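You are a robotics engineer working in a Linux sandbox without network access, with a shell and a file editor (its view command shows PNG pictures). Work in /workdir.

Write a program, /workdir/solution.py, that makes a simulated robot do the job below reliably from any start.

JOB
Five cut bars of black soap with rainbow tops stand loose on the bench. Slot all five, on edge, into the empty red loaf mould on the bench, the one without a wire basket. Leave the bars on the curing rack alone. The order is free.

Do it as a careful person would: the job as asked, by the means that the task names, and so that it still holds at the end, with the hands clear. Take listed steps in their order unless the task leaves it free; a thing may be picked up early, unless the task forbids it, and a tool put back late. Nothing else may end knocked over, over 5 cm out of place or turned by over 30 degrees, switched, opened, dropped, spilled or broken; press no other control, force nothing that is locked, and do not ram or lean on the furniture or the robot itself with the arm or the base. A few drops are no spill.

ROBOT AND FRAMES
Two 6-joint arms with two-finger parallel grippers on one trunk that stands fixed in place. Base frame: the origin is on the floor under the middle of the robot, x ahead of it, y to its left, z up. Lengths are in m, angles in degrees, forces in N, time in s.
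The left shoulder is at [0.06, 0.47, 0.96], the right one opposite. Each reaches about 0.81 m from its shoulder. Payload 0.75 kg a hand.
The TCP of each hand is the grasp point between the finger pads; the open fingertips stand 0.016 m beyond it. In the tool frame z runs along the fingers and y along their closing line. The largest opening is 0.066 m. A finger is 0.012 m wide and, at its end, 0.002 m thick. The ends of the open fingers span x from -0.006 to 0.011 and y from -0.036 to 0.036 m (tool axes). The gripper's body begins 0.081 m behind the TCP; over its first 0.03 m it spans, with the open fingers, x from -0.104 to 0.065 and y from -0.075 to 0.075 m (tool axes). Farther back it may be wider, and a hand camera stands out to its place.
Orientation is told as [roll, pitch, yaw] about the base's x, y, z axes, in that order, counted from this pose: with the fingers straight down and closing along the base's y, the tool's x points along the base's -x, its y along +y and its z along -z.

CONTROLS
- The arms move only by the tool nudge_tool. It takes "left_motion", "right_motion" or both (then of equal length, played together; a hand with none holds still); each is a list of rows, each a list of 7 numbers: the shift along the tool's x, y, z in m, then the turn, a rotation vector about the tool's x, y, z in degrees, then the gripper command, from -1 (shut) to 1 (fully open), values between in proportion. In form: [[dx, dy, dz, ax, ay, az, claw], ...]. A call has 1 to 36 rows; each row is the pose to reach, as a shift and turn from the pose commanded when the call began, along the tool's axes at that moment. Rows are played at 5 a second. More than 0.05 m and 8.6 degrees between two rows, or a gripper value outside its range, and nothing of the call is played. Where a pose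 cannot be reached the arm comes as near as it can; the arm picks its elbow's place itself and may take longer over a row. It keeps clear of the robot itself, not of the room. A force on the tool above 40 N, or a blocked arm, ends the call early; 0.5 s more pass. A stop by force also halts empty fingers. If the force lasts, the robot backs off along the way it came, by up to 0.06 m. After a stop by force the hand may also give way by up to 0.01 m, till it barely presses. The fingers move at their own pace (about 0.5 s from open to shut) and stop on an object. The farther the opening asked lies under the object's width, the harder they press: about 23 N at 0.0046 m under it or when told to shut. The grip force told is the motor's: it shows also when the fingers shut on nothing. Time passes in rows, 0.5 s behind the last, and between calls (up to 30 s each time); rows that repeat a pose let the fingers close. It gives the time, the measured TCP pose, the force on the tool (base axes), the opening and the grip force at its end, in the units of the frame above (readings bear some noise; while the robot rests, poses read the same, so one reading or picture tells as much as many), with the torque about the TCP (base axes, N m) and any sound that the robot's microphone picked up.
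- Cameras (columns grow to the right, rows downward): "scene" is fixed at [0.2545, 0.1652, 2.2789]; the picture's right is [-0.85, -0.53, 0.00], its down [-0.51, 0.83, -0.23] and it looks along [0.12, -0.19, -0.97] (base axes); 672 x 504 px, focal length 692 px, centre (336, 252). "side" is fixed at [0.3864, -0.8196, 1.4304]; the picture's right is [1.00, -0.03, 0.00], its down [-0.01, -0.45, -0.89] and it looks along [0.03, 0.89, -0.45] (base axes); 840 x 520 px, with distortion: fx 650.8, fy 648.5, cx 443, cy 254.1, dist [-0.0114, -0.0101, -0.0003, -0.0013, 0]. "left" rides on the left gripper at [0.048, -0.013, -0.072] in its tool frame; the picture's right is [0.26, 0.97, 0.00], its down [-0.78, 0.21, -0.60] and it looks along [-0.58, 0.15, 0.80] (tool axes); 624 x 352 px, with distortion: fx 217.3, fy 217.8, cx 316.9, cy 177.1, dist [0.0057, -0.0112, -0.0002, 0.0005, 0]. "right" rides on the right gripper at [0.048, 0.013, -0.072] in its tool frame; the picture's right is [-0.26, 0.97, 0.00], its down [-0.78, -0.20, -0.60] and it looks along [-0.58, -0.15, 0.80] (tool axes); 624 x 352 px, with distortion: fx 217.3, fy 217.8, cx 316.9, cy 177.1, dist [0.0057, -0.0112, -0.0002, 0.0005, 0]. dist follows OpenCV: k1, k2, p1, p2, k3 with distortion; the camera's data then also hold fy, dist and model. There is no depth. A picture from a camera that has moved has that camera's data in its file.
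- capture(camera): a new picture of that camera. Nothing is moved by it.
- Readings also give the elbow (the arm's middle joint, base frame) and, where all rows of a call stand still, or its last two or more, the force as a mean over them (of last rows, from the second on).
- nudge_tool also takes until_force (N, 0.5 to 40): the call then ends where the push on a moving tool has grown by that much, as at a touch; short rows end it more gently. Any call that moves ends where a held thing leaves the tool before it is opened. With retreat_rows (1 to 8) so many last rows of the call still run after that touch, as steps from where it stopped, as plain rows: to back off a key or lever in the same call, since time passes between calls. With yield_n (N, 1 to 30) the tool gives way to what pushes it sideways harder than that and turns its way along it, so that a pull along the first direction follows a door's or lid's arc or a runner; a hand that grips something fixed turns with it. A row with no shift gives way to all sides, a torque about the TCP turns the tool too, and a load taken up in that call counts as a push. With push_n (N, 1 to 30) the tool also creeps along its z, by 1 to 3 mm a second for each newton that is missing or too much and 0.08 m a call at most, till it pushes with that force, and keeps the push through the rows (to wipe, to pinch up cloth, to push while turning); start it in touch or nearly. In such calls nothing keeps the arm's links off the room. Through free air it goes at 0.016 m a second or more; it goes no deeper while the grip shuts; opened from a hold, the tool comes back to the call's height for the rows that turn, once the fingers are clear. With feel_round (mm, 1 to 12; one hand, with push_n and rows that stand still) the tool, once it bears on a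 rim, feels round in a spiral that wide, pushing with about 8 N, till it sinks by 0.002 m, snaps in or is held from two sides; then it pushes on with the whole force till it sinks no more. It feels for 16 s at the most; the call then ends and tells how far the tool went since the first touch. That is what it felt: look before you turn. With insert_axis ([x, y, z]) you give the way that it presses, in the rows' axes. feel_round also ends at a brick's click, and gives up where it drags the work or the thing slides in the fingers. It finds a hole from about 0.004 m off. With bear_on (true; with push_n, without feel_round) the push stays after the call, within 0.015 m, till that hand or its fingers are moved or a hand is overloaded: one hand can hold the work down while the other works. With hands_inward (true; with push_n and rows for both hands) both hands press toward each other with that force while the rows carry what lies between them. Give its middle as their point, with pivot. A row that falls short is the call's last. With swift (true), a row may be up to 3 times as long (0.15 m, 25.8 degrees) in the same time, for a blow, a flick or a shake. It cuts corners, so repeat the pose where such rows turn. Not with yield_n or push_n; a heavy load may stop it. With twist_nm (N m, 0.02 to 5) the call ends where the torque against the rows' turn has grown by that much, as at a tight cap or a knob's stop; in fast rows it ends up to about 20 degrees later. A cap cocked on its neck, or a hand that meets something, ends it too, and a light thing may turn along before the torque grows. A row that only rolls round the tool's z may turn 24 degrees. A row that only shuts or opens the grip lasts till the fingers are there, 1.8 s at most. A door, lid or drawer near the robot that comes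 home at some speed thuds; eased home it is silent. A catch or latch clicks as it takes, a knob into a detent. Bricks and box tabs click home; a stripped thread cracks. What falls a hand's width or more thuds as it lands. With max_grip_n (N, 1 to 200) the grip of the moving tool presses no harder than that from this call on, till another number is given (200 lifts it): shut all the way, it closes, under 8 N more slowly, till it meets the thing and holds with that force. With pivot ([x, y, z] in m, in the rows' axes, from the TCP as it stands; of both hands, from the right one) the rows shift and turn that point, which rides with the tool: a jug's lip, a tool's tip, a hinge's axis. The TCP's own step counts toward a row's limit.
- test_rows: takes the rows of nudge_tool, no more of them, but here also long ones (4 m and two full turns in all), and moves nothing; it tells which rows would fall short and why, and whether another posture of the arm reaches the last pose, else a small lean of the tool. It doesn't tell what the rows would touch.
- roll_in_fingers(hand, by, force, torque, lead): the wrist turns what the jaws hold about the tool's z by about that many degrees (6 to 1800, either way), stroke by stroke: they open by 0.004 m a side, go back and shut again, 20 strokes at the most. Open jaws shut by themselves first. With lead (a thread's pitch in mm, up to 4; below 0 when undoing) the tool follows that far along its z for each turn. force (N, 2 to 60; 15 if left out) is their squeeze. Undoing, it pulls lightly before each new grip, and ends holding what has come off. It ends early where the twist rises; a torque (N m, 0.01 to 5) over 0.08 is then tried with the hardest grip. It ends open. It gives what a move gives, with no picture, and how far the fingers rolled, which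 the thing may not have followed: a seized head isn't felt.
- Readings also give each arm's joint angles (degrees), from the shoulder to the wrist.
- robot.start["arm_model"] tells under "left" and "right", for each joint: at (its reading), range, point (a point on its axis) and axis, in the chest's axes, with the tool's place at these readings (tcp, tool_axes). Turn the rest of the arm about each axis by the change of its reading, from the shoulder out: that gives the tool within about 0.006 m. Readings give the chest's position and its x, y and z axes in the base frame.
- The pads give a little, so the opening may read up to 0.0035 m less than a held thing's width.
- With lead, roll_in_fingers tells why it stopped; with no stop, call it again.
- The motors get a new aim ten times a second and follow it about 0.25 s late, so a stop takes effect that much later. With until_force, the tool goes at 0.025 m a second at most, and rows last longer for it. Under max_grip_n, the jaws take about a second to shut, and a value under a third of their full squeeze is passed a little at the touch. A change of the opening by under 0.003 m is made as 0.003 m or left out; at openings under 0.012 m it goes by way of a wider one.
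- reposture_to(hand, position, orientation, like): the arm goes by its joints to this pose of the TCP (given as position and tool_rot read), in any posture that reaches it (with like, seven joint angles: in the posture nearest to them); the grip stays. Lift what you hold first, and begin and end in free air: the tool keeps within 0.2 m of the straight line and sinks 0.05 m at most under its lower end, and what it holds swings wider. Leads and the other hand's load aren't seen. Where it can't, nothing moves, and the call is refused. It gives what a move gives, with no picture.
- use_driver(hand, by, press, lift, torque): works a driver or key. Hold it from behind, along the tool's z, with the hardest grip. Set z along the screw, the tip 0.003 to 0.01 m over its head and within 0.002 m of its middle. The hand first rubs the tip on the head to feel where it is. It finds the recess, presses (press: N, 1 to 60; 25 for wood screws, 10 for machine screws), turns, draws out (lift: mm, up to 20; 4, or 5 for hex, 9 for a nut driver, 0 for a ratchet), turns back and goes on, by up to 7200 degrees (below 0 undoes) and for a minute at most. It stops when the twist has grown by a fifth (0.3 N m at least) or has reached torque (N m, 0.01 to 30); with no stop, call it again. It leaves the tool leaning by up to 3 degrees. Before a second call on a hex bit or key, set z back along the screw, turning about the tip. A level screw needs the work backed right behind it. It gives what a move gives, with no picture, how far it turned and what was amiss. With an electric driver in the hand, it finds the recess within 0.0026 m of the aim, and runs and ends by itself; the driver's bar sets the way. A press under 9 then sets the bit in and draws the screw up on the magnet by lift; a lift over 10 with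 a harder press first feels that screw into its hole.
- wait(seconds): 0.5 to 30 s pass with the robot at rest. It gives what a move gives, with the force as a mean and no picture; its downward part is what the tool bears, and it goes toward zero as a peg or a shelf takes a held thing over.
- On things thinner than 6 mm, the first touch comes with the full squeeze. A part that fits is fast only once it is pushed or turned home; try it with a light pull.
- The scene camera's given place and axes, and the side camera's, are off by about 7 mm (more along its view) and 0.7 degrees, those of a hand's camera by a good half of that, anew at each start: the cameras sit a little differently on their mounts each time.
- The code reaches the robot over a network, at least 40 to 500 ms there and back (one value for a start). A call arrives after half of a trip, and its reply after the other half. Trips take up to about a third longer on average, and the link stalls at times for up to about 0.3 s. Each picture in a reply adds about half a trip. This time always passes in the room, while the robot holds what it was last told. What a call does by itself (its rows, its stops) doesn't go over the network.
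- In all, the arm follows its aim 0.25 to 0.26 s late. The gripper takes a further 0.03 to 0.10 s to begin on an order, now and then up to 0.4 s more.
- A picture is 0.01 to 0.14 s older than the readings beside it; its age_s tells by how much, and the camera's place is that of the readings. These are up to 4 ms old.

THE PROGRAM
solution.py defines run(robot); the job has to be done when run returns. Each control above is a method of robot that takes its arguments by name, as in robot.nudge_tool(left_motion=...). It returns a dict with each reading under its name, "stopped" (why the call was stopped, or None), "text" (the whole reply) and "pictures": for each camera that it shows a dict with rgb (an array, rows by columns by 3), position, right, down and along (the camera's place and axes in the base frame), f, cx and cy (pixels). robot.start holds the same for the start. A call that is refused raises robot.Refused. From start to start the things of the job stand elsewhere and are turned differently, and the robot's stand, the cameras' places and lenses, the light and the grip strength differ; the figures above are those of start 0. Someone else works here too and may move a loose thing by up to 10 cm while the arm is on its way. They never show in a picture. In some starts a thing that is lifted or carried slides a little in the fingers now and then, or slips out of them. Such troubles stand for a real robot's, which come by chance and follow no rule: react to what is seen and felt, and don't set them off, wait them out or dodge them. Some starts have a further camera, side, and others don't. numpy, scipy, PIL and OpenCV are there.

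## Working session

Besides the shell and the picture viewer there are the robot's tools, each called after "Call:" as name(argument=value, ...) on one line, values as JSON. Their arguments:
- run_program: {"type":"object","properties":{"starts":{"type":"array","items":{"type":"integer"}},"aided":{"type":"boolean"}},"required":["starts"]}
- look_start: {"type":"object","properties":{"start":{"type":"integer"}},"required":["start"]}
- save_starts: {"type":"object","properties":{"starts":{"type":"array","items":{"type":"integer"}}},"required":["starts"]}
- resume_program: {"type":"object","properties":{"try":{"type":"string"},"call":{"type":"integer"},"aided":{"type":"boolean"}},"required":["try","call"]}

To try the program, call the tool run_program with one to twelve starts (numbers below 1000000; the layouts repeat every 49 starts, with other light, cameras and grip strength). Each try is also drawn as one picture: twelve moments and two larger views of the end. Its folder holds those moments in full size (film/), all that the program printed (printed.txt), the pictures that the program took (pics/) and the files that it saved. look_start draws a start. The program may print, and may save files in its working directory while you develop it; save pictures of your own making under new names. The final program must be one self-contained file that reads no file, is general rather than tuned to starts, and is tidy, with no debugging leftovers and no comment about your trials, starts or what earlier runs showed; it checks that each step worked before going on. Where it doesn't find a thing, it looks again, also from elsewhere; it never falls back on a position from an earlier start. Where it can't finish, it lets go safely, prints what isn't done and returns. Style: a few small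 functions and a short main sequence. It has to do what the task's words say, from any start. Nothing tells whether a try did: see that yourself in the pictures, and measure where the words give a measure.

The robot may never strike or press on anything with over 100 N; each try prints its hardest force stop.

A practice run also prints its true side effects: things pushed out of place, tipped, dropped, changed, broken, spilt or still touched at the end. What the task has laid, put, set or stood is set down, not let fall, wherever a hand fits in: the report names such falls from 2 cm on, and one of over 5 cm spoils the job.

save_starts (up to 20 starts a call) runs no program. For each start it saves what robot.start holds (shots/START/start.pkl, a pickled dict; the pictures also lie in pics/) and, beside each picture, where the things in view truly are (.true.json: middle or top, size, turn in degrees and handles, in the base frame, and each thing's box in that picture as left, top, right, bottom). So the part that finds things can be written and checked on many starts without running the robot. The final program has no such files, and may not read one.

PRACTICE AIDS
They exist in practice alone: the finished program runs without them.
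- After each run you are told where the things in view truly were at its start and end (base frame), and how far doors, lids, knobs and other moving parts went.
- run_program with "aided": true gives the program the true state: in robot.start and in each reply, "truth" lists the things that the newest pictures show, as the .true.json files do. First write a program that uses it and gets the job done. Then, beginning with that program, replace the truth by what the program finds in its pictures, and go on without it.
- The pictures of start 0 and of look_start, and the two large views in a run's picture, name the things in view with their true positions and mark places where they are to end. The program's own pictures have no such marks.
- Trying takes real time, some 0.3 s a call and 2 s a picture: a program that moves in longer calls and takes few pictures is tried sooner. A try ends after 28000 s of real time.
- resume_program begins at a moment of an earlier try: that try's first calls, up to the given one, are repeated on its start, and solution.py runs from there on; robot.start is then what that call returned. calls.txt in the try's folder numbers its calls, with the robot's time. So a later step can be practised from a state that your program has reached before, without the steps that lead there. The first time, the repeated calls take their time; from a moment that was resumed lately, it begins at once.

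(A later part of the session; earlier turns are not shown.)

Call:
run_program(starts=[0,1,2,3], aided=true)

```text
start 0: the program ran to its end; ended at 314 s after 144 calls; force stops 0; side effects: rainbow bar on the floor; rainbow bar on the floor; rainbow bar on the floor; rainbow bar on the floor; rainbow bar was dropped, not set down; rainbow bar was dropped, not set down; picture: runs/013_start0/film.png
truly, at the start (base frame, m): bar of rainbow soap middle [0.428, 0.269, 0.936], turned 47.0 degrees; spare mould top [0.499, -0.043, 0.906], turned -177.0 degrees; bar of rainbow soap middle [0.425, -0.18, 0.936], turned -57.0 degrees; bar of rainbow soap middle [0.432, 0.138, 0.936], turned 50.0 degrees; bar of rainbow soap middle [0.441, -0.327, 0.936], turned -154.0 degrees; bar of rainbow soap middle [0.578, -0.286, 0.936], turned 17.0 degrees; empty loaf mould middle [0.499, -0.043, 0.947], turned -177.0 degrees
truly, at the end (base frame, m): bar of rainbow soap middle [0.289, 0.152, 0.013], turned 148.0 degrees; spare mould top [0.499, -0.045, 0.906], turned -177.0 degrees; bar of rainbow soap middle [0.422, -0.523, 0.013], turned -140.0 degrees; bar of rainbow soap middle [0.402, -0.051, 0.942], turned 93.0 degrees; bar of rainbow soap middle [0.004, -0.272, 0.038], turned 93.0 degrees; bar of rainbow soap middle [-0.148, -0.281, 0.013], turned -103.0 degrees; batch card middle [0.455, 0.945, 0.9], turned 0.0 degrees
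truly, parts that move: key of the stick blender slides from 0 (shut) to 3 (open) mm: -0 at the start, -0 to -0 on the way, -0 at the end; top left drawer unit drawer slides from 0 (shut) to 475 (open) mm: 0 at the start, 0 to 0 on the way, 0 at the end; kitchen scale tare button slides from 0 (shut) to 2 (open) mm: -0 at the start, -0 to -0 on the way, -0 at the end; dial turns from 0 (shut) to 355 (open) degrees: 0 at the start, 0 to 0 on the way, 0 at the end; top right drawer unit drawer slides from 0 (shut) to 475 (open) mm: 0 at the start, 0 to 0 on the way, 0 at the end
bars in the mould: 1

start 1: the program ran to its end; ended at 935 s after 384 calls; force stops 3, the hardest at 41 N; side effects: spare mould was pushed out of place; picture: runs/013_start1/film.png
truly, at the start (base frame, m): bar of rainbow soap middle [0.371, 0.224, 0.936], turned 75.0 degrees; spare mould top [0.435, -0.05, 0.906], turned 0.0 degrees; bar of rainbow soap middle [0.333, -0.36, 0.936], turned 120.0 degrees; bar of rainbow soap middle [0.481, 0.127, 0.936], turned -99.0 degrees; bar of rainbow soap middle [0.39, -0.166, 0.936], turned 61.0 degrees; bar of rainbow soap middle [0.535, -0.258, 0.936], turned 59.0 degrees; empty loaf mould middle [0.435, -0.05, 0.947], turned 0.0 degrees; pink spatula spoon middle [0.612, 0.208, 0.904], turned -47.0 degrees
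truly, at the end (base frame, m): bar of rainbow soap middle [0.319, -0.404, 0.942], turned -4.0 degrees; bar of rainbow soap middle [0.339, -0.278, 0.952], turned 165.0 degrees; bar of rainbow soap middle [0.481, 0.127, 0.936], turned -99.0 degrees; bar of rainbow soap middle [0.355, -0.078, 0.936], turned 122.0 degrees; bar of rainbow soap middle [0.322, -0.352, 0.942], turned 176.0 degrees; soap trimming middle [0.423, -0.874, 0.906], turned -18.0 degrees; batch card middle [0.355, 0.945, 0.9], turned 0.0 degrees; soap trimming middle [0.453, -0.831, 0.904], turned -65.0 degrees; washing-up liquid middle [0.35, -1.055, 1.006], turned -110.0 degrees; rubber stamp middle [0.49, 0.945, 0.939], turned -90.0 degrees
truly, parts that move: key of the stick blender slides from 0 (shut) to 3 (open) mm: -0 at the start, -0 to -0 on the way, -0 at the end; dial turns from 0 (shut) to 355 (open) degrees: 0 at the start, 0 to 0 on the way, 0 at the end; top left drawer unit drawer slides from 0 (shut) to 475 (open) mm: 0 at the start, 0 to 0 on the way, 0 at the end; top right drawer unit drawer slides from 0 (shut) to 475 (open) mm: 0 at the start, 0 to 0 on the way, 0 at the end; kitchen scale tare button slides from 0 (shut) to 2 (open) mm: -0 at the start, -0 to -0 on the way, -0 at the end
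bars in the mould: 2

start 2: the program ran to its end; ended at 374 s after 153 calls; force stops 0; side effects: none; picture: runs/013_start2/film.png
truly, at the start (base frame, m): bar of rainbow soap middle [0.234, 0.194, 0.936], turned -98.0 degrees; spare mould top [0.378, -0.01, 0.906], turned 168.0 degrees; bar of rainbow soap middle [0.269, -0.325, 0.936], turned 145.0 degrees; bar of rainbow soap middle [0.399, 0.183, 0.936], turned -85.0 degrees; bar of rainbow soap middle [0.259, -0.201, 0.936], turned 53.0 degrees; bar of rainbow soap middle [0.476, -0.271, 0.936], turned 63.0 degrees; key of the stick blender middle [0.545, 0.66, 1.208], slid to -0.0 (shut 0.0, open 0.003); stick blender middle [0.57, 0.66, 1.07], turned -90.0 degrees; kitchen scale tare button middle [0.574, 0.32, 0.919], slid to -0.0 (shut 0.0, open 0.002); empty loaf mould middle [0.378, -0.01, 0.947], turned 168.0 degrees; mixing pitcher middle [0.654, 0.554, 0.978], turned -10.0 degrees; kitchen scale middle [0.66, 0.375, 0.909], turned -90.0 degrees; pink spatula spoon middle [0.562, 0.208, 0.904], turned -47.0 degrees; cup of green batter middle [0.67, -0.375, 0.95], turned -80.0 degrees; dial middle [0.6, 0.78, 0.948], turned to 0.0 degrees (shut 0.0, open 355.0); top left drawer unit drawer middle [0.471, 0.68, 0.765], slid to 0.0 (shut 0.0, open 0.475)
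truly, at the end (base frame, m): bar of rainbow soap middle [0.34, -0.002, 0.942], turned -103.0 degrees; spare mould top [0.378, -0.011, 0.906], turned 168.0 degrees; bar of rainbow soap middle [0.429, -0.022, 0.942], turned -102.0 degrees; bar of rainbow soap middle [0.284, 0.01, 0.942], turned 78.0 degrees; bar of rainbow soap middle [0.475, -0.032, 0.942], turned -101.0 degrees; bar of rainbow soap middle [0.382, -0.011, 0.942], turned 78.0 degrees; key of the stick blender middle [0.545, 0.66, 1.208], slid to -0.0 (shut 0.0, open 0.003); stick blender middle [0.57, 0.66, 1.07], turned -90.0 degrees; sponge middle [0.555, -0.79, 0.916]
truly, parts that move: key of the stick blender slides from 0 (shut) to 3 (open) mm: -0 at the start, -0 to -0 on the way, -0 at the end; kitchen scale tare button slides from 0 (shut) to 2 (open) mm: -0 at the start, -0 to -0 on the way, -0 at the end; dial turns from 0 (shut) to 355 (open) degrees: 0 at the start, 0 to 0 on the way, 0 at the end; top left drawer unit drawer slides from 0 (shut) to 475 (open) mm: 0 at the start, 0 to 0 on the way, 0 at the end; microwave door turns from 0 (shut) to 100 (open) degrees: 0 at the start, 0 to 0 on the way, 0 at the end; top right drawer unit drawer slides from 0 (shut) to 475 (open) mm: 0 at the start, 0 to 0 on the way, 0 at the end; hot plate stir dial turns from 0 (shut) to 180 (open) degrees: 0 at the start, 0 to 0 on the way, 0 at the end
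bars in the mould: 5

start 3: the program ran to its end; ended at 450 s after 199 calls; force stops 0; side effects: none; picture: runs/013_start3/film.png
truly, at the start (base frame, m): bar of rainbow soap middle [0.289, 0.259, 0.936], turned 170.0 degrees; spare mould top [0.352, 0.002, 0.906], turned 165.0 degrees; bar of rainbow soap middle [0.28, -0.293, 0.936], turned 117.0 degrees; bar of rainbow soap middle [0.392, 0.218, 0.936], turned -116.0 degrees; bar of rainbow soap middle [0.375, -0.299, 0.936], turned -118.0 degrees; bar of rainbow soap middle [0.481, -0.242, 0.936], turned -133.0 degrees; empty loaf mould middle [0.352, 0.002, 0.947], turned 165.0 degrees; pink spatula spoon middle [0.562, 0.258, 0.904], turned -47.0 degrees
truly, at the end (base frame, m): bar of rainbow soap middle [0.311, 0.012, 0.942], turned 74.0 degrees; bar of rainbow soap middle [0.404, -0.015, 0.942], turned -106.0 degrees; bar of rainbow soap middle [0.582, 0.242, 0.921], turned 9.0 degrees; bar of rainbow soap middle [0.447, -0.027, 0.942], turned -106.0 degrees; bar of rainbow soap middle [0.356, -0.001, 0.942], turned -105.0 degrees; lid middle [0.3, -1.005, 1.106], turned -110.0 degrees; soap trimming middle [0.373, -0.824, 0.906], turned -18.0 degrees; washing-up liquid middle [0.3, -1.005, 1.006], turned -110.0 degrees; soap trimming middle [0.402, -0.781, 0.904], turned -65.0 degrees; soap trimming middle [0.368, -0.913, 0.905], turned 76.0 degrees; soap trimming middle [0.401, -0.867, 0.904], turned 29.0 degrees
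truly, parts that move: kitchen scale tare button slides from 0 (shut) to 2 (open) mm: -0 at the start, -0 to -0 on the way, -0 at the end; dial turns from 0 (shut) to 355 (open) degrees: 0 at the start, 0 to 0 on the way, 0 at the end; microwave door turns from 0 (shut) to 100 (open) degrees: 0 at the start, 0 to 0 on the way, 0 at the end; top left drawer unit drawer slides from 0 (shut) to 475 (open) mm: 0 at the start, 0 to 0 on the way, 0 at the end
bars in the mould: 4
```

```bash
cd /workdir/dev; wc -l src/*; cat src/a_base.py src/c_arm.py
```

```text
   84 src/a_base.py
  203 src/b_vision.py
  181 src/c_arm.py
  133 src/d_plan.py
  213 src/e_steps.py
  814 total
"""Slot five bars of soap, crosswise and on edge, into the empty loaf mould."""
from collections import namedtuple
from itertools import product

import cv2
import numpy as np
from scipy.ndimage import map_coordinates
from scipy.optimize import least_squares, linear_sum_assignment, minimize
from scipy.spatial.transform import Rotation

BENCH = 0.900
BAR = np.array([0.088, 0.026, 0.065])            # the black body; frames lie in the middle of the foot
BAR_BOX = np.array([0.088, 0.026, 0.073])        # with its ridges
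RIDGE_X = (np.arange(6) - 2.5) * 0.0142
RIDGE_Z = 0.068
RIDGE_HUES = (44, 7, -7, 249, 223, 132)
NOT_RED = (0, 3, 4, 5)                           # the ridges that stand out against the mould
MOULD = np.array([0.308, 0.104, 0.095])
HOLLOW = np.array([0.296, 0.089, 0.095])
FLOOR = 0.006
DEPTH = MOULD[2] - FLOOR
X, Y, Z = np.eye(3)


# ---------------------------------------------------------------- geometry

def unit(v):
    return v / np.linalg.norm(v)


def turn(vector):
    """Rotation matrix of a rotation vector in degrees."""
    return Rotation.from_rotvec(vector, degrees=True).as_matrix()


def turn_vector(R):
    return Rotation.from_matrix(R).as_rotvec(degrees=True)


class Pose(namedtuple('Pose', 'p R')):
    """A frame: its origin and, as columns, its axes."""

    def __matmul__(self, other):
        return Pose(self.p + self.R @ other.p, self.R @ other.R)

    def __call__(self, points):
        return self.p + np.asarray(points) @ self.R.T

    def __add__(self, shift):
        return Pose(self.p + shift, self.R)

    def inverse(self):
        return Pose(-self.R.T @ self.p, self.R.T)


def pose(p=(0, 0, 0), rotation=(0, 0, 0)):
    return Pose(np.array(p, float), turn(np.array(rotation, float)))


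def box_corners(size):
    return np.array(list(product((-.5, .5), (-.5, .5), (0, 1)))) * size


def facing(frame, direction):
    """The frame or its half turn, whichever has its x that way."""
    return frame if frame.R[:, 0] @ direction >= 0 else frame @ pose(rotation=Z * 180)


def heading(frame):
    return np.degrees(np.arctan2(frame.R[1, 0], frame.R[0, 0]))


def upright(frame, height):
    """The frame stood straight, about the point at that height."""
    return pose(frame(Z * height) - Z * height, Z * heading(frame))


def apart(a, b):
    return np.linalg.norm((a.p - b.p)[:2])


def align(a, b):
    """The least rotation that takes direction a to b."""
    return Rotation.align_vectors([b], [a])[0].as_matrix()


# ---------------------------------------------------------------- the arms

SHOULDER = {'left': np.array([0.06, 0.47, 0.96]), 'right': np.array([0.06, -0.47, 0.96])}
UPPER_ARM, FOREARM, HAND = 0.3059, 0.300, 0.1997
JOINT_RANGE = np.array([[-170, -85, 3, -170, -100, -173], [170, 78, 160, 170, 124, 173]])
JOINT_DOUBT = np.array([1.2, 0.7, 0.7, 2.5, 2.5, 2.5])      # degrees by which the readings may be off
OPEN = 0.066
# The two edges of an open finger that its camera sees against the background: start, end, outward direction.
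FINGER_EDGES = np.array([[(0.0100, 0.0336, 0.012), (0.0166, 0.0475, -0.02), (1, 1, 0)],
                         [(-0.0006, 0.0324, 0.012), (-0.0116, 0.0353, -0.02), (-1, -1, 0)]])


def joints(side, tool):
    """Angles from the shoulder to the wrist that put the tool there, or nearest to it."""
    wrist = tool.p - HAND * tool.R[:, 2] - SHOULDER[side]
    d = min(np.linalg.norm(wrist), UPPER_ARM + FOREARM - 0.002)
    heading, slope = np.arctan2(wrist[1], wrist[0]), np.arctan2(np.hypot(*wrist[:2]), wrist[2])
    upper = slope - np.arccos((UPPER_ARM ** 2 + d * d - FOREARM ** 2) / (2 * UPPER_ARM * d))
    fore = slope + np.arccos((FOREARM ** 2 + d * d - UPPER_ARM ** 2) / (2 * FOREARM * d))
    hand = Rotation.from_euler('ZY', [heading, fore]).inv() * Rotation.from_matrix(tool.R)
    return np.degrees([heading, upper, fore - upper, *hand.as_euler('ZYZ')])


def tool_at(side, q):
    upper, fore = (Rotation.from_euler('ZY', [q[0], a], degrees=True).as_matrix() for a in (q[1], q[1] + q[2]))
    R = fore @ Rotation.from_euler('ZYZ', q[3:], degrees=True).as_matrix()
    return Pose(SHOULDER[side] + UPPER_ARM * upper[:, 2] + FOREARM * fore[:, 2] + HAND * R[:, 2], R)


def line(a, b, step, angle=4):
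    """Poses from a to b, without a."""
    rotation = turn_vector(b.R @ a.R.T)
    n = int(max(np.linalg.norm(b.p - a.p) / step, np.linalg.norm(rotation) / angle)) + 1
    return [Pose(a.p + (b.p - a.p) * t, turn(rotation * t) @ a.R) for t in np.arange(1, n + 1) / n]


def finger_corners(gap):
    """The two fingers, each as the corners of a wedge in the tool frame."""
    wedge = [(x, gap / 2 + y, z) for xs, ys, z in (((-0.002, 0.011), (0, 0.003), 0.016), ((-0.029, 0.025), (0.007, 0.030), -0.047))
             for x in xs for y in ys]
    return [np.array(wedge) * (1, sign, 1) for sign in (1, -1)]


def hand_points(gap):
    """Points all over the fingers, the rail and the cameras' housings."""
    fingers = [np.linspace(f[:4], f[4:], 12).reshape(-1, 3) for f in finger_corners(gap)]
    rail = list(product((-0.022, 0.018), np.linspace(-0.075, 0.075, 9), [-0.074]))
    housings = [(x, y, z) for x, z in ((-0.04, -0.085), (-0.07, -0.1), (-0.103, -0.094), (-0.118, -0.118), (0.06, -0.075))
                for y in (-0.024, 0, 0.024)]
    return np.vstack([*fingers, rail, housings])


class Arm:
    """One arm. It makes up for its joints' friction and for what their readings are off by."""

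    def __init__(self, robot, side):
        self.robot, self.side = robot, side
        self.error, self.mount = np.zeros(6), pose()
        self.lag = np.array([[0.2, 1.5, 0.5, 0.5, 0.5, 0.5], [-0.2, -0.6, -0.6, -0.5, -0.5, -0.5]])
        self.claw, self.held, self.imprint = 1.0, None, None
        self.read(robot.start)
        self.aim = self.reading

    def read(self, reply):
        R = Rotation.from_euler('xyz', reply[self.side + '_tool_rot'], degrees=True).as_matrix()
        self.reading = Pose(np.array(reply[self.side + '_position']), R * (-1, 1, -1))
        self.angles = joints(self.side, self.reading)
        self.gap = reply[self.side + '_finger_gap']

    @property
    def pose(self):
        return tool_at(self.side, self.angles + self.error)

    def play(self, aims, **options):
        """Run through these commanded poses; False if the arm was stopped or fell short."""
        for first in range(0, len(aims), 20):
            part = aims[first:first + 20]
            steps = [self.aim.inverse() @ aim for aim in part]
            rows = [[*s.p.tolist(), *turn_vector(s.R).tolist(), self.claw] for s in steps]
            reply = self.robot.nudge_tool(**{self.side + '_motion': rows}, **options)
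            self.read(reply)
            self.aim = part[-1]
            if reply['stopped'] or 'out of reach' in reply['text']:
                self.aim = self.reading
                return False
        return True

    def follow(self, path, free=True, **options):
        """Run through joint angles, each joint led by what it lags in the way that it turns."""
        start = at = self.angles
        q, aims, way = joints(self.side, self.aim), [self.aim], np.zeros(6)
        for goal in path - self.error:
            moving = abs(goal - at) > 0.12
            way = np.where(moving, np.sign(goal - at), way)
            q = np.where(moving, goal - np.where(way > 0, self.lag[1], self.lag[0]), q).clip(*JOINT_RANGE)
            at = np.where(moving, goal, at)
            aims += line(aims[-1], tool_at(self.side, q), 0.045, 8)
        done = self.play(aims[1:] + aims[-1:], **options)
        if done and free:
            for j in np.flatnonzero((way != 0) & (abs(self.angles - start) > 0.1)):
                row = int(way[j] > 0)
                self.lag[row, j] += 0.7 * (np.clip(self.angles[j] - q[j], -3, 3) - self.lag[row, j])
        return done

    def move(self, *goals, step=0.03, **options):
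        """Straight from goal to goal."""
        poses = [self.pose]
        for goal in goals:
            poses += line(poses[-1], goal, step)
        return self.follow(np.array([joints(self.side, p) for p in poses[1:]]), **options)

    def swing(self, goal):
        """By the joints, so that the wrist never winds past its stop, and in an arch over the things on the bench."""
        a, b = self.angles + self.error, joints(self.side, goal)
        t = np.linspace(0, 1, int(np.linalg.norm((b - a) * (1.2, 1.2, 1, 0.9, 0.9, 0.9)) / 6) + 2)
        points = hand_points(self.gap)
        if self.held:
            points = np.vstack([points, self.held(box_corners(BAR))])
        for arch in range(0, 30, 3):
            path = a + np.outer(t, b - a) - np.outer(arch * np.sqrt(abs(np.sin(np.pi * t))), np.eye(6)[1])
            heights = [tool_at(self.side, q)(points)[:, 2].min() for q in path]
            if min(heights) >= min(heights[0], heights[-1], BENCH + 0.145) - 0.001:
                break
        return self.follow(path[1:])

    def park(self):
        """Out to the side, clear of the bench and of the view from above."""
        self.swing(tool_at(self.side, [70 * np.sign(SHOULDER[self.side][1]), -5, 85, 0, 92, np.clip(self.angles[5], -160, 160)]))

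    def fingers(self, gap, **options):
        self.claw = 2 * gap / OPEN - 1
        return self.play([self.aim] * 3, **options)

    def look(self):
        view = View(self.robot.capture(camera=self.side)['pictures'][self.side])
        view.camera = self.pose @ self.mount @ self.reading.inverse() @ view.camera
        for corners in finger_corners(self.gap):
            view.hide(self.pose(corners))
        return view

    def find_fingers(self, views):
        """Work out how the camera sits from the open fingers' outlines in pictures that it took, the last from here."""
        view = View(views[-1].data)
        view.camera = self.reading.inverse() @ view.camera
        dark = np.min([v.dark for v in views], axis=0)
        edges = [edge * (1, sign, 1) for edge in FINGER_EDGES for sign in (1, -1)]
        fingers, marks = fit(view, pose(), lambda f, reach: edge_marks(view, f, edges, dark, view.free, reach, 0.003),
                             (14, 8, 4, 2), 0.003, 0.3)
        print('   fingers', self.side, fmt(fingers), len(marks))  #D
        if len(marks) > 25:
            self.mount = fingers.inverse()

    def take(self, bar):
        """Note how a bar lies in the fingers that have just shut on it."""
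        view, held = self.look(), self.pose.inverse() @ bar
        held = Pose(np.zeros(3), align(held.R[:, 1], Y * np.sign(held.R[1, 1]))) @ held
        bar, marks = fit_bar(view, self.pose @ (held + -Y * held.p[1]), (8, 5, 3, 2), 0.003, 0.3)
        self.held, self.imprint = self.pose.inverse() @ bar, imprint(view, bar)
        shot('take', view, [(bar, BAR, marks)])  #D

    def track(self, view):
        """Follow the held bar as it slides and turns between the pads; False if it doesn't show there."""
        tool = self.pose

        def slid(x):
            return pose((x[0] / 1000, 0, x[1] / 1000), Y * x[2]) @ self.held

        def mismatch(x):
            now = imprint(view, tool @ slid(x))
            return ((now - self.imprint) ** 2).sum() / ((now ** 2).sum() + (self.imprint ** 2).sum() + 1)

        start = min(product(range(-12, 13, 4), range(-8, 17, 4), range(-40, 41, 8)), key=mismatch)
        best = minimize(mismatch, start, method='Nelder-Mead',
                        options=dict(initial_simplex=start + 3 * np.eye(4, 3), xatol=0.05, fatol=1e-4))
        print('      track', np.round(best.x, 1), round(best.fun, 2), 'gap', self.gap)  #D
        if best.fun < 0.3:
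            self.held = slid(best.x)
        view.hide((tool @ self.held)(box_corners(BAR_BOX + Y * 0.002)))
        return best.fun < 0.3
```

```bash
cd /workdir/dev; cat src/d_plan.py src/e_steps.py
```

```text
# ---------------------------------------------------------------- planning

TIP = 10                    # degrees by which one end of a bar leads into the mould
# Places along the mould in the order of filling, each with the bar's lean away from the one before.
SLOT_ROWS = (((0.097, 6), (0.050, 6), (0.003, 6), (-0.044, 6), (-0.097, 0)),
             ((0.077, 10), (0.036, 10), (-0.005, 10), (-0.046, 10), (-0.098, 0)),
             ((0.060, 14), (0.024, 14), (-0.012, 14), (-0.048, 14), (-0.099, 0)))
HOLDS = list(product((12, 18, 25, 32, 39, 45), (0.060, 0.068)))      # the tool's tilt, and its height on the bar
RELAY = 7                   # the cost of first setting a bar down elsewhere

Grip = namedtuple('Grip', 'side way tool gap')


def clearance(points, boxes):
    least = 1.0
    for frame, size in boxes:
        out = abs(frame.inverse()(points) - Z * size[2] / 2) - size / 2
        least = min(least, (np.linalg.norm(np.maximum(out, 0), axis=1) + np.minimum(out.max(1), 0)).min())
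    return least


def obstacles(bars, but=None):
    return [(bar, BAR_BOX) for bar in bars if bar is not but]


def long_walls(mould):
    thickness = (MOULD[1] - HOLLOW[1]) / 2
    return [(mould @ pose(Y * sign * (HOLLOW[1] + thickness) / 2), np.array([MOULD[0], thickness, MOULD[2]])) for sign in (1, -1)]


def crowding(tool, gap, boxes, room=0.010):
    return (max(room - clearance(tool(hand_points(gap)), boxes), 0) / 0.006) ** 2


def stretch(side, tool):
    return np.linalg.norm(tool.p - HAND * tool.R[:, 2] - SHOULDER[side])


def strain(side, tool):
    """0 for an easy pose, above 1 for a hard one, infinite beyond the arm's range."""
    d = stretch(side, tool)
    if d > 0.602:
        return np.inf
    q = joints(side, tool)
    return np.inf if abs(q[5]) > 169 or not 15 < q[4] < 120 else (max(d - 0.55, 0) / 0.033) ** 3


def within_reach(side, tool):
    """The pose, drawn level towards the shoulder as far as need be."""
    inward = unit((SHOULDER[side] - tool.p + HAND * tool.R[:, 2]) * (1, 1, 0))
    return next((tool + inward * d for d in np.arange(0, 0.3, 0.003) if stretch(side, tool + inward * d) < 0.592), tool)


def hold(tilt, height, lean=0, twist=0):
    """The tool in the frame of a bar whose x points to the wrist. The more it tilts, the farther along it grips."""
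    along = -0.004 - 0.0005 * max(tilt - 15, 0)
    return pose((along, 0, height), Z * twist) @ pose(rotation=X * lean) @ pose(rotation=Y * (180 + tilt))


def in_slot(mould, slot, side, height=0.0, tip=0.0, play=0.0005):
    """A bar in its slot, its x to the wrist. The end that tips down (+: the wrist's) is this high over the floor
    and has this much play to its wall."""
    along, lean = slot
    frame = facing(mould @ pose((along, 0, FLOOR), Z * 90), SHOULDER[side] - mould.p)
    away = np.sign(frame.R[:, 1] @ mould.R[:, 0])
    end = -1 if tip < 0 else 1
    R = turn(Y * tip) @ turn(X * lean * away)
    corner = np.array([end, -away, 0]) * BAR / 2
    return frame @ Pose(np.array([end * (HOLLOW[1] / 2 - play), corner[1], height]) - R @ corner, R)


def placing_cost(side, tool, mould, slot, boxes=()):
    """How hard it is to reach a slot with the tool held so on the bar."""
    seated, *others = (in_slot(mould, slot, side, *way) @ tool for way in ((0, 0), (DEPTH + 0.008, TIP), (DEPTH - 0.02, 0)))
    cost = max(strain(side, p) for p in (seated, *others))
    return cost if cost == np.inf else cost + crowding(seated, 0.033, boxes) + crowding(seated, 0.033, long_walls(mould), 0.007)


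def best_grip(side, tilt, height, bar, boxes):
    """The cost of the easiest grip on a bar with this arm and hold, and that grip."""
    best = (np.inf, None)
    for lean, twist, way in product((0, 8, -8, 16, -16), (0, 12, -12), (bar.R[:, 0], -bar.R[:, 0])):
        cost = ((tilt - 26) / 16) ** 2 + (height - 0.06) * 90 + (lean / 9) ** 2 + abs(twist) / 15
        if cost < best[0]:
            tool = hold(tilt, height, lean, twist)
            cost += strain(side, facing(bar, way) @ tool + Z * 0.025)
        if cost < best[0]:
            for spare in (0, 0.007, 0.02):
                gap = 0.035 + 0.0002 * (abs(lean) + abs(twist)) + spare
                total = cost + crowding(facing(bar, way) @ tool, gap, boxes) + 0.004 / (spare + 0.004)
                best = min(best, (total, Grip(side, way, tool, gap)), key=lambda b: b[0])
    return best


def plan(bars, rows):
    """Of rows of slots, each with its mould, the easiest to fill, and the bar and grip to begin with."""
    ways = list(product(SHOULDER, HOLDS))
    solid = [(rows[0][0], MOULD)]
    now = [[best_grip(side, *held, bar, obstacles(bars, bar) + solid) for side, held in ways] for bar in bars]
    later = np.array([[best_grip(side, *held, bar, solid)[0] for side, held in ways] for bar in bars])
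    grip_costs = np.array([[cost for cost, _ in grips] for grips in now])
    plans = []
    for mould, slots in rows:
        first = grip_costs + [[placing_cost(side, hold(*held), mould, slots[0], obstacles(bars, bar)) for side, held in ways]
                              for bar in bars]
        table = [first] + [later + [placing_cost(side, hold(*held), mould, slot) for side, held in ways] for slot in slots[1:]]
        table = np.array(table).min(2)
        relay = RELAY + np.minimum(grip_costs.min(1), 100) + table.min(1, keepdims=True).clip(0, 30)
        slot_order, bar_order = linear_sum_assignment(np.minimum(table, relay)[:len(bars)])
        k = bar_order[0]
        direct = table[0, k] < relay[0, k]
        grip = now[k][(first if direct else grip_costs)[k].argmin()][1]
        cost = np.minimum(table, relay)[slot_order, bar_order].sum() + 0.25 * slots[0][1] + (mould.R[0, 0] < -0.5)
        plans.append((cost, mould, slots, bars[k], grip, direct))
    return min(plans, key=lambda p: p[0])[1:]


def spare_place(side, tool, bench, slot):
    """A bare place on the bench for the bar in the hand, from which it's easy to take it to its slot."""
    boxes = obstacles(bench.bars) + [(bench.mould, MOULD)]
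    takers = sorted((placing_cost(s, hold(*held), bench.mould, slot), s, held) for s, held in product(SHOULDER, HOLDS[4:10:2]))[:3]
    best = (np.inf, None)
    for x, y, yaw in product(np.arange(0.35, 0.53, 0.025), np.arange(-0.3, 0.31, 0.025), range(0, 360, 20)):
        place = pose((x, y, BENCH), Z * yaw)
        cost = strain(side, place @ tool + Z * 0.025)
        if cost < best[0] and clearance(place(flat_grid((0, 0), BAR[:2] / 2, 0, 0.0125).reshape(-1, 3)), boxes) > 0.03:
            again = [(more, s, place @ pose(rotation=Z * half) @ hold(*held)) for more, s, held in takers for half in (0, 180)]
            cost += min(min(more + strain(s, t + Z * 0.025), 50) + crowding(t, 0.05, boxes, 0.02) for more, s, t in again)
            cost += crowding(place @ tool, 0.04, boxes, 0.025) + 20 * (not is_bare(bench.view, place))
            best = min(best, (cost, place), key=lambda b: b[0])
    return best[1]


# ---------------------------------------------------------------- the steps

def is_in(mould, bar):
    return np.all(abs(mould.inverse()(bar.p)[:2]) < HOLLOW[:2] / 2)


class Bench:
    """The mould and the bars as last seen from above."""

    def __init__(self, robot):
        self.robot = robot
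        self.offset = np.zeros(3)           # from where the scene camera sees a thing to where the hands find it
        self.view, self.mould, self.bars, self.slotted = None, None, [], []

    def survey(self):
        view = self.view = View(self.robot.capture(camera='scene')['pictures']['scene'])
        view.camera += self.offset
        mould, score = find_red_box(view, (0.42, 0), (0.25, 0.4), np.arange(-90, 90, 4))
        mould = fit_mould(view, mould, (10, 6, 4), (0.03, 0.03, 0), (0, 0, 8))[0]
        self.mould = facing(mould, self.mould.R[:, 0] if self.mould else X)
        bars = find_rainbows(view, (0.42, 0), (0.33, 0.6))
        self.slotted = [bar for bar in bars if is_in(mould, bar)]
        self.bars = [bar for bar in bars if not is_in(mould, bar) and is_cut(view, bar)]
        shot('scene', view, [(mould, MOULD, None)] + [(b, BAR, None) for b in self.bars + self.slotted])  #D
        print('SURVEY call', self.robot.n, 'score %.2f' % score, 'loose', len(self.bars), 'in', len(self.slotted), 'offset', np.round(self.offset * 1e3))  #D
        return score > 0.35


def viewpoint(side, mould, azimuth):
    """Where a hand points at the mould from so many degrees beside its shoulder and has it across its picture."""
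    inward = turn(Z * azimuth) @ unit((mould.p - SHOULDER[side]) * (1, 1, 0))
    pointing = unit(0.9 * inward - Z)
    along = mould.R[:, 0] * np.sign(mould.R[:, 0] @ np.cross(Z, inward))
    across = unit(along - pointing * (along @ pointing))
    tool = Pose(mould(Z * MOULD[2]) - 0.21 * pointing, np.array([np.cross(across, pointing), across, pointing]).T)
    ways = [tool @ pose(rotation=Z * (half - 15 * np.sign(SHOULDER[side][1]))) for half in (0, 180)]
    return within_reach(side, min(ways, key=lambda way: abs(abs(joints(side, way)[5]) - 100)))


def search_mould(view, near, tilt):
    guess = find_red_box(view, near.p, (0.13, 0.13), heading(near) + np.arange(-30, 31, 3))[0]
    return fit_mould(view, guess, (24, 16, 10, 6, 3, 2), 0.02, (tilt, tilt, 4))


def calibrate(bench, arms):
    """Look at the mould from several sides with each hand, and work out what the joints' readings are off by."""
    sightings = []
    for k, arm in enumerate(arms):
        views = []
        for azimuth in (-35, 0, 35):
            arm.swing(viewpoint(arm.side, bench.mould, azimuth))
            views.append(arm.look())
            seen, marks = search_mould(views[-1], bench.mould, 4)
            shot('cal', views[-1], [(seen, MOULD, marks)])  #D
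            print('   cal', arm.side, len(marks), fmt(bench.mould.inverse() @ seen), np.round(arm.angles))  #D
            if len(marks) > 90:
                sightings.append((k, arm.angles, (arm.pose @ arm.mount).inverse() @ seen))
        arm.find_fingers(views)
        arm.park()

    def misses(x):
        rim = bench.mould @ pose((*x[12:14] * 0.015, MOULD[2]), Z * x[14])
        errors = x[:12].reshape(2, 6) * JOINT_DOUBT
        seen = [rim.inverse() @ tool_at(arms[k].side, q + errors[k]) @ arms[k].mount @ mould for k, q, mould in sightings]
        return np.concatenate([x, *(np.r_[s(Z * MOULD[2]) / 0.002, turn_vector(s.R) / 0.4] for s in seen)])

    x = least_squares(misses, np.zeros(15), loss='soft_l1').x
    for arm, error in zip(arms, x[:12].reshape(2, 6)):
        arm.error = error * JOINT_DOUBT
    bench.offset += bench.mould.R[:, :2] @ x[12:14] * 0.015
    print('   errors', [np.round(a.error, 1) for a in arms], 'mould', np.round(bench.mould.p + bench.offset, 3), 'rms', np.round(np.sqrt((misses(x)[15:].reshape(-1, 6) ** 2).mean(1)), 1))  #D


def pick(bench, arm, bar, grip):
    """Look at a bar from close by, grip it from above and lift it."""
    def tool(height=0):
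        return facing(bar, grip.way) @ grip.tool + Z * height

    arm.claw = 1.0
    arm.swing(within_reach(arm.side, tool(0.085)))
    view = arm.look()
    near = [b for b in find_rainbows(view, bar.p, (0.05, 0.05), 0.001) if b.R[:, 0] @ bar.R[:, 0] > 0.97]
    if not near or apart(near[0], bar) > 0.02:
        shot('hover_none', view, [(bar, BAR, None)])  #D
        print('   hover: none', [fmt(bar.inverse() @ b) for b in near])  #D
        return False
    seen, marks = fit_bar(view, near[0], (6, 3, 2), (0.005, 0.005, 0.002), (0, 0, 2))
    shot('hover', view, [(seen, BAR, marks)])  #D
    print('   hover', fmt(bar.inverse() @ seen), len(marks))  #D
    bench.bars = [other for other in bench.bars if other is not bar]
    bar = seen
    arm.fingers(grip.gap)
    arm.move(within_reach(arm.side, tool(0.065)), tool(0.04))
    view = arm.look()
    seen, marks = fit_bar(view, bar, (6, 3, 2), 0.002, (0, 0, 1))
    shot('near', view, [(seen, BAR, marks)])  #D
    print('   near', fmt(bar.inverse() @ seen), len(marks), 'tool', fmt(tool(0.04).inverse() @ arm.pose))  #D
    bar = seen
    arm.move(tool(), step=0.012, free=False)
    print('   down', np.round(facing(bar, grip.way).R.T @ (arm.pose.p - tool().p) * 1e3, 1))  #D
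    if arm.pose.p[2] - tool().p[2] < 0.006:
        arm.fingers(0)
        if 0.021 < arm.gap < 0.030:
            arm.take(bar)
            print('   take', fmt(grip.tool @ facing(arm.held, -X)), 'gap', arm.gap, 'y %.1f' % (arm.held(Z * RIDGE_Z)[1] * 1e3))  #D
        else:
            arm.fingers(grip.gap)
    arm.move(arm.pose + Z * 0.04, within_reach(arm.side, arm.pose + Z * 0.125))
    return bool(arm.held)


def holding(arm):
    """Whether the bar is still between the fingers."""
    if arm.held and arm.gap < 0.015:
        print('   LOST')  #D
        arm.held = None
    return bool(arm.held)


def let_go(arm, shift=0):
    arm.fingers(0.034)
    arm.held = None
    arm.move(arm.pose + shift + Z * 0.035, within_reach(arm.side, arm.pose + shift + Z * 0.11), step=0.015, free=False)


def insert(bench, arm, slot):
    """Dip one end of the held bar into the mould, lay it against its wall, swing the other end in and lower the bar."""
    def tool(height, tip=0, play=0.0005, at=slot):
        return in_slot(mould, at, arm.side, height, tip, play) @ facing(arm.held, -X).inverse()

    def sight(tag, search=False):
        view = arm.look()
        if not (holding(arm) and arm.track(view)):
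            shot(tag + '_untracked', view, [])  #D
            return None
        seen, marks = search_mould(view, mould, 0.5) if search else fit_mould(view, mould, (10, 5, 3, 2), 0.005, (0.5, 0.5, 1.5))
        shot(tag, view, [(seen, MOULD, marks), (arm.pose @ arm.held, BAR, None)])  #D
        print('  ', tag, fmt(mould.inverse() @ seen), len(marks))  #D
        return upright(seen, MOULD[2])

    def state(tag):  #D
        report(bench, arm, tag, in_slot(mould, slot, arm.side), mould)  #D

    mould = bench.mould
    arm.swing(within_reach(arm.side, tool(0.15, at=(slot[0] * 0.3, 0))))
    mould = sight('high', True)
    for tip in (TIP, TIP, -TIP):
        if not mould or placing_cost(arm.side, facing(arm.held, -X).inverse(), mould, slot) > 40:
            return False
        arm.move(within_reach(arm.side, tool(DEPTH + 0.04, tip, 0.006)), tool(DEPTH + 0.015, tip, 0.006), step=0.02)
        mould = sight('low')
        if not mould:
            break
        arm.move(tool(DEPTH + 0.007, tip, 0.006), step=0.005)
        state('pre ')  #D
        arm.move(tool(DEPTH - 0.005, tip, 0.006), step=0.005, free=False)
        state('dip ')  #D
        arm.move(tool(DEPTH - 0.005, tip, -0.002), tool(DEPTH - 0.007, tip * 0.2, -0.002), tool(DEPTH - 0.022), step=0.003, free=False)
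        state('in  ')  #D
        view = arm.look()
        tracked = arm.track(view)
        shot('in', view, [(mould, MOULD, None), (arm.pose @ arm.held, BAR, None)])  #D
        miss = in_slot(mould, slot, arm.side, DEPTH - 0.022).inverse() @ arm.pose @ facing(arm.held, -X)
        print('   miss', fmt(miss))  #D
        if tracked and miss.p[2] < 0.009 and abs(turn_vector(miss.R)[1]) < 5:
            arm.move(tool(-0.003), step=0.008, free=False)
            state('down')  #D
            let_go(arm, mould.R[:, 0] * 0.0004 * slot[1])
            state('left')  #D
            return True
        arm.move(within_reach(arm.side, arm.pose + Z * 0.07), step=0.012, free=False)
        mould = sight('again', True)
    arm.move(within_reach(arm.side, arm.pose + Z * 0.04))
    return False


def set_aside(bench, arm, slot):
    """Stand the held bar on a bare part of the bench."""
    tool = facing(arm.held, -X).inverse()
    place = spare_place(arm.side, tool, bench, slot)
    print('   ASIDE', fmt(place))  #D
    arm.swing(within_reach(arm.side, place @ tool + Z * 0.12))
    arm.move(place @ tool + Z * 0.02)
    arm.move(place @ tool + Z * -0.008, step=0.005, free=False)
    let_go(arm)


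def run(robot):
    robot = Spy(robot)  #D
    arms = {side: Arm(robot, side) for side in SHOULDER}
    for arm in arms.values():
        arm.park()
    bench, slots = Bench(robot), None
    bench.survey()
    calibrate(bench, list(arms.values()))
    for _ in range(14):
        if not bench.survey() or not bench.bars or slots == ():
            break
        rows = [(bench.mould, slots)] if slots else [(bench.mould @ pose(rotation=Z * half), row)
                                                     for half in (0, 180) for row in SLOT_ROWS]
        bench.mould, row, bar, grip, direct = plan(bench.bars, rows)
        arm = arms[grip.side]
        print(' PLAN', grip.side, 'bar', np.round(bar.p[:2], 3), 'grip', fmt(grip.tool @ pose(rotation=Y * 180)), 'gap %.3f' % grip.gap, 'slot', row[0], 'direct' if direct else 'RELAY')  #D
        if pick(bench, arm, bar, grip):
            if direct and holding(arm) and insert(bench, arm, row[0]):
                slots = row[1:]
            elif holding(arm):
                set_aside(bench, arm, row[0])
        arm.park()
    robot.save()  #D
    print('bars in the mould:', len(bench.slotted))
```

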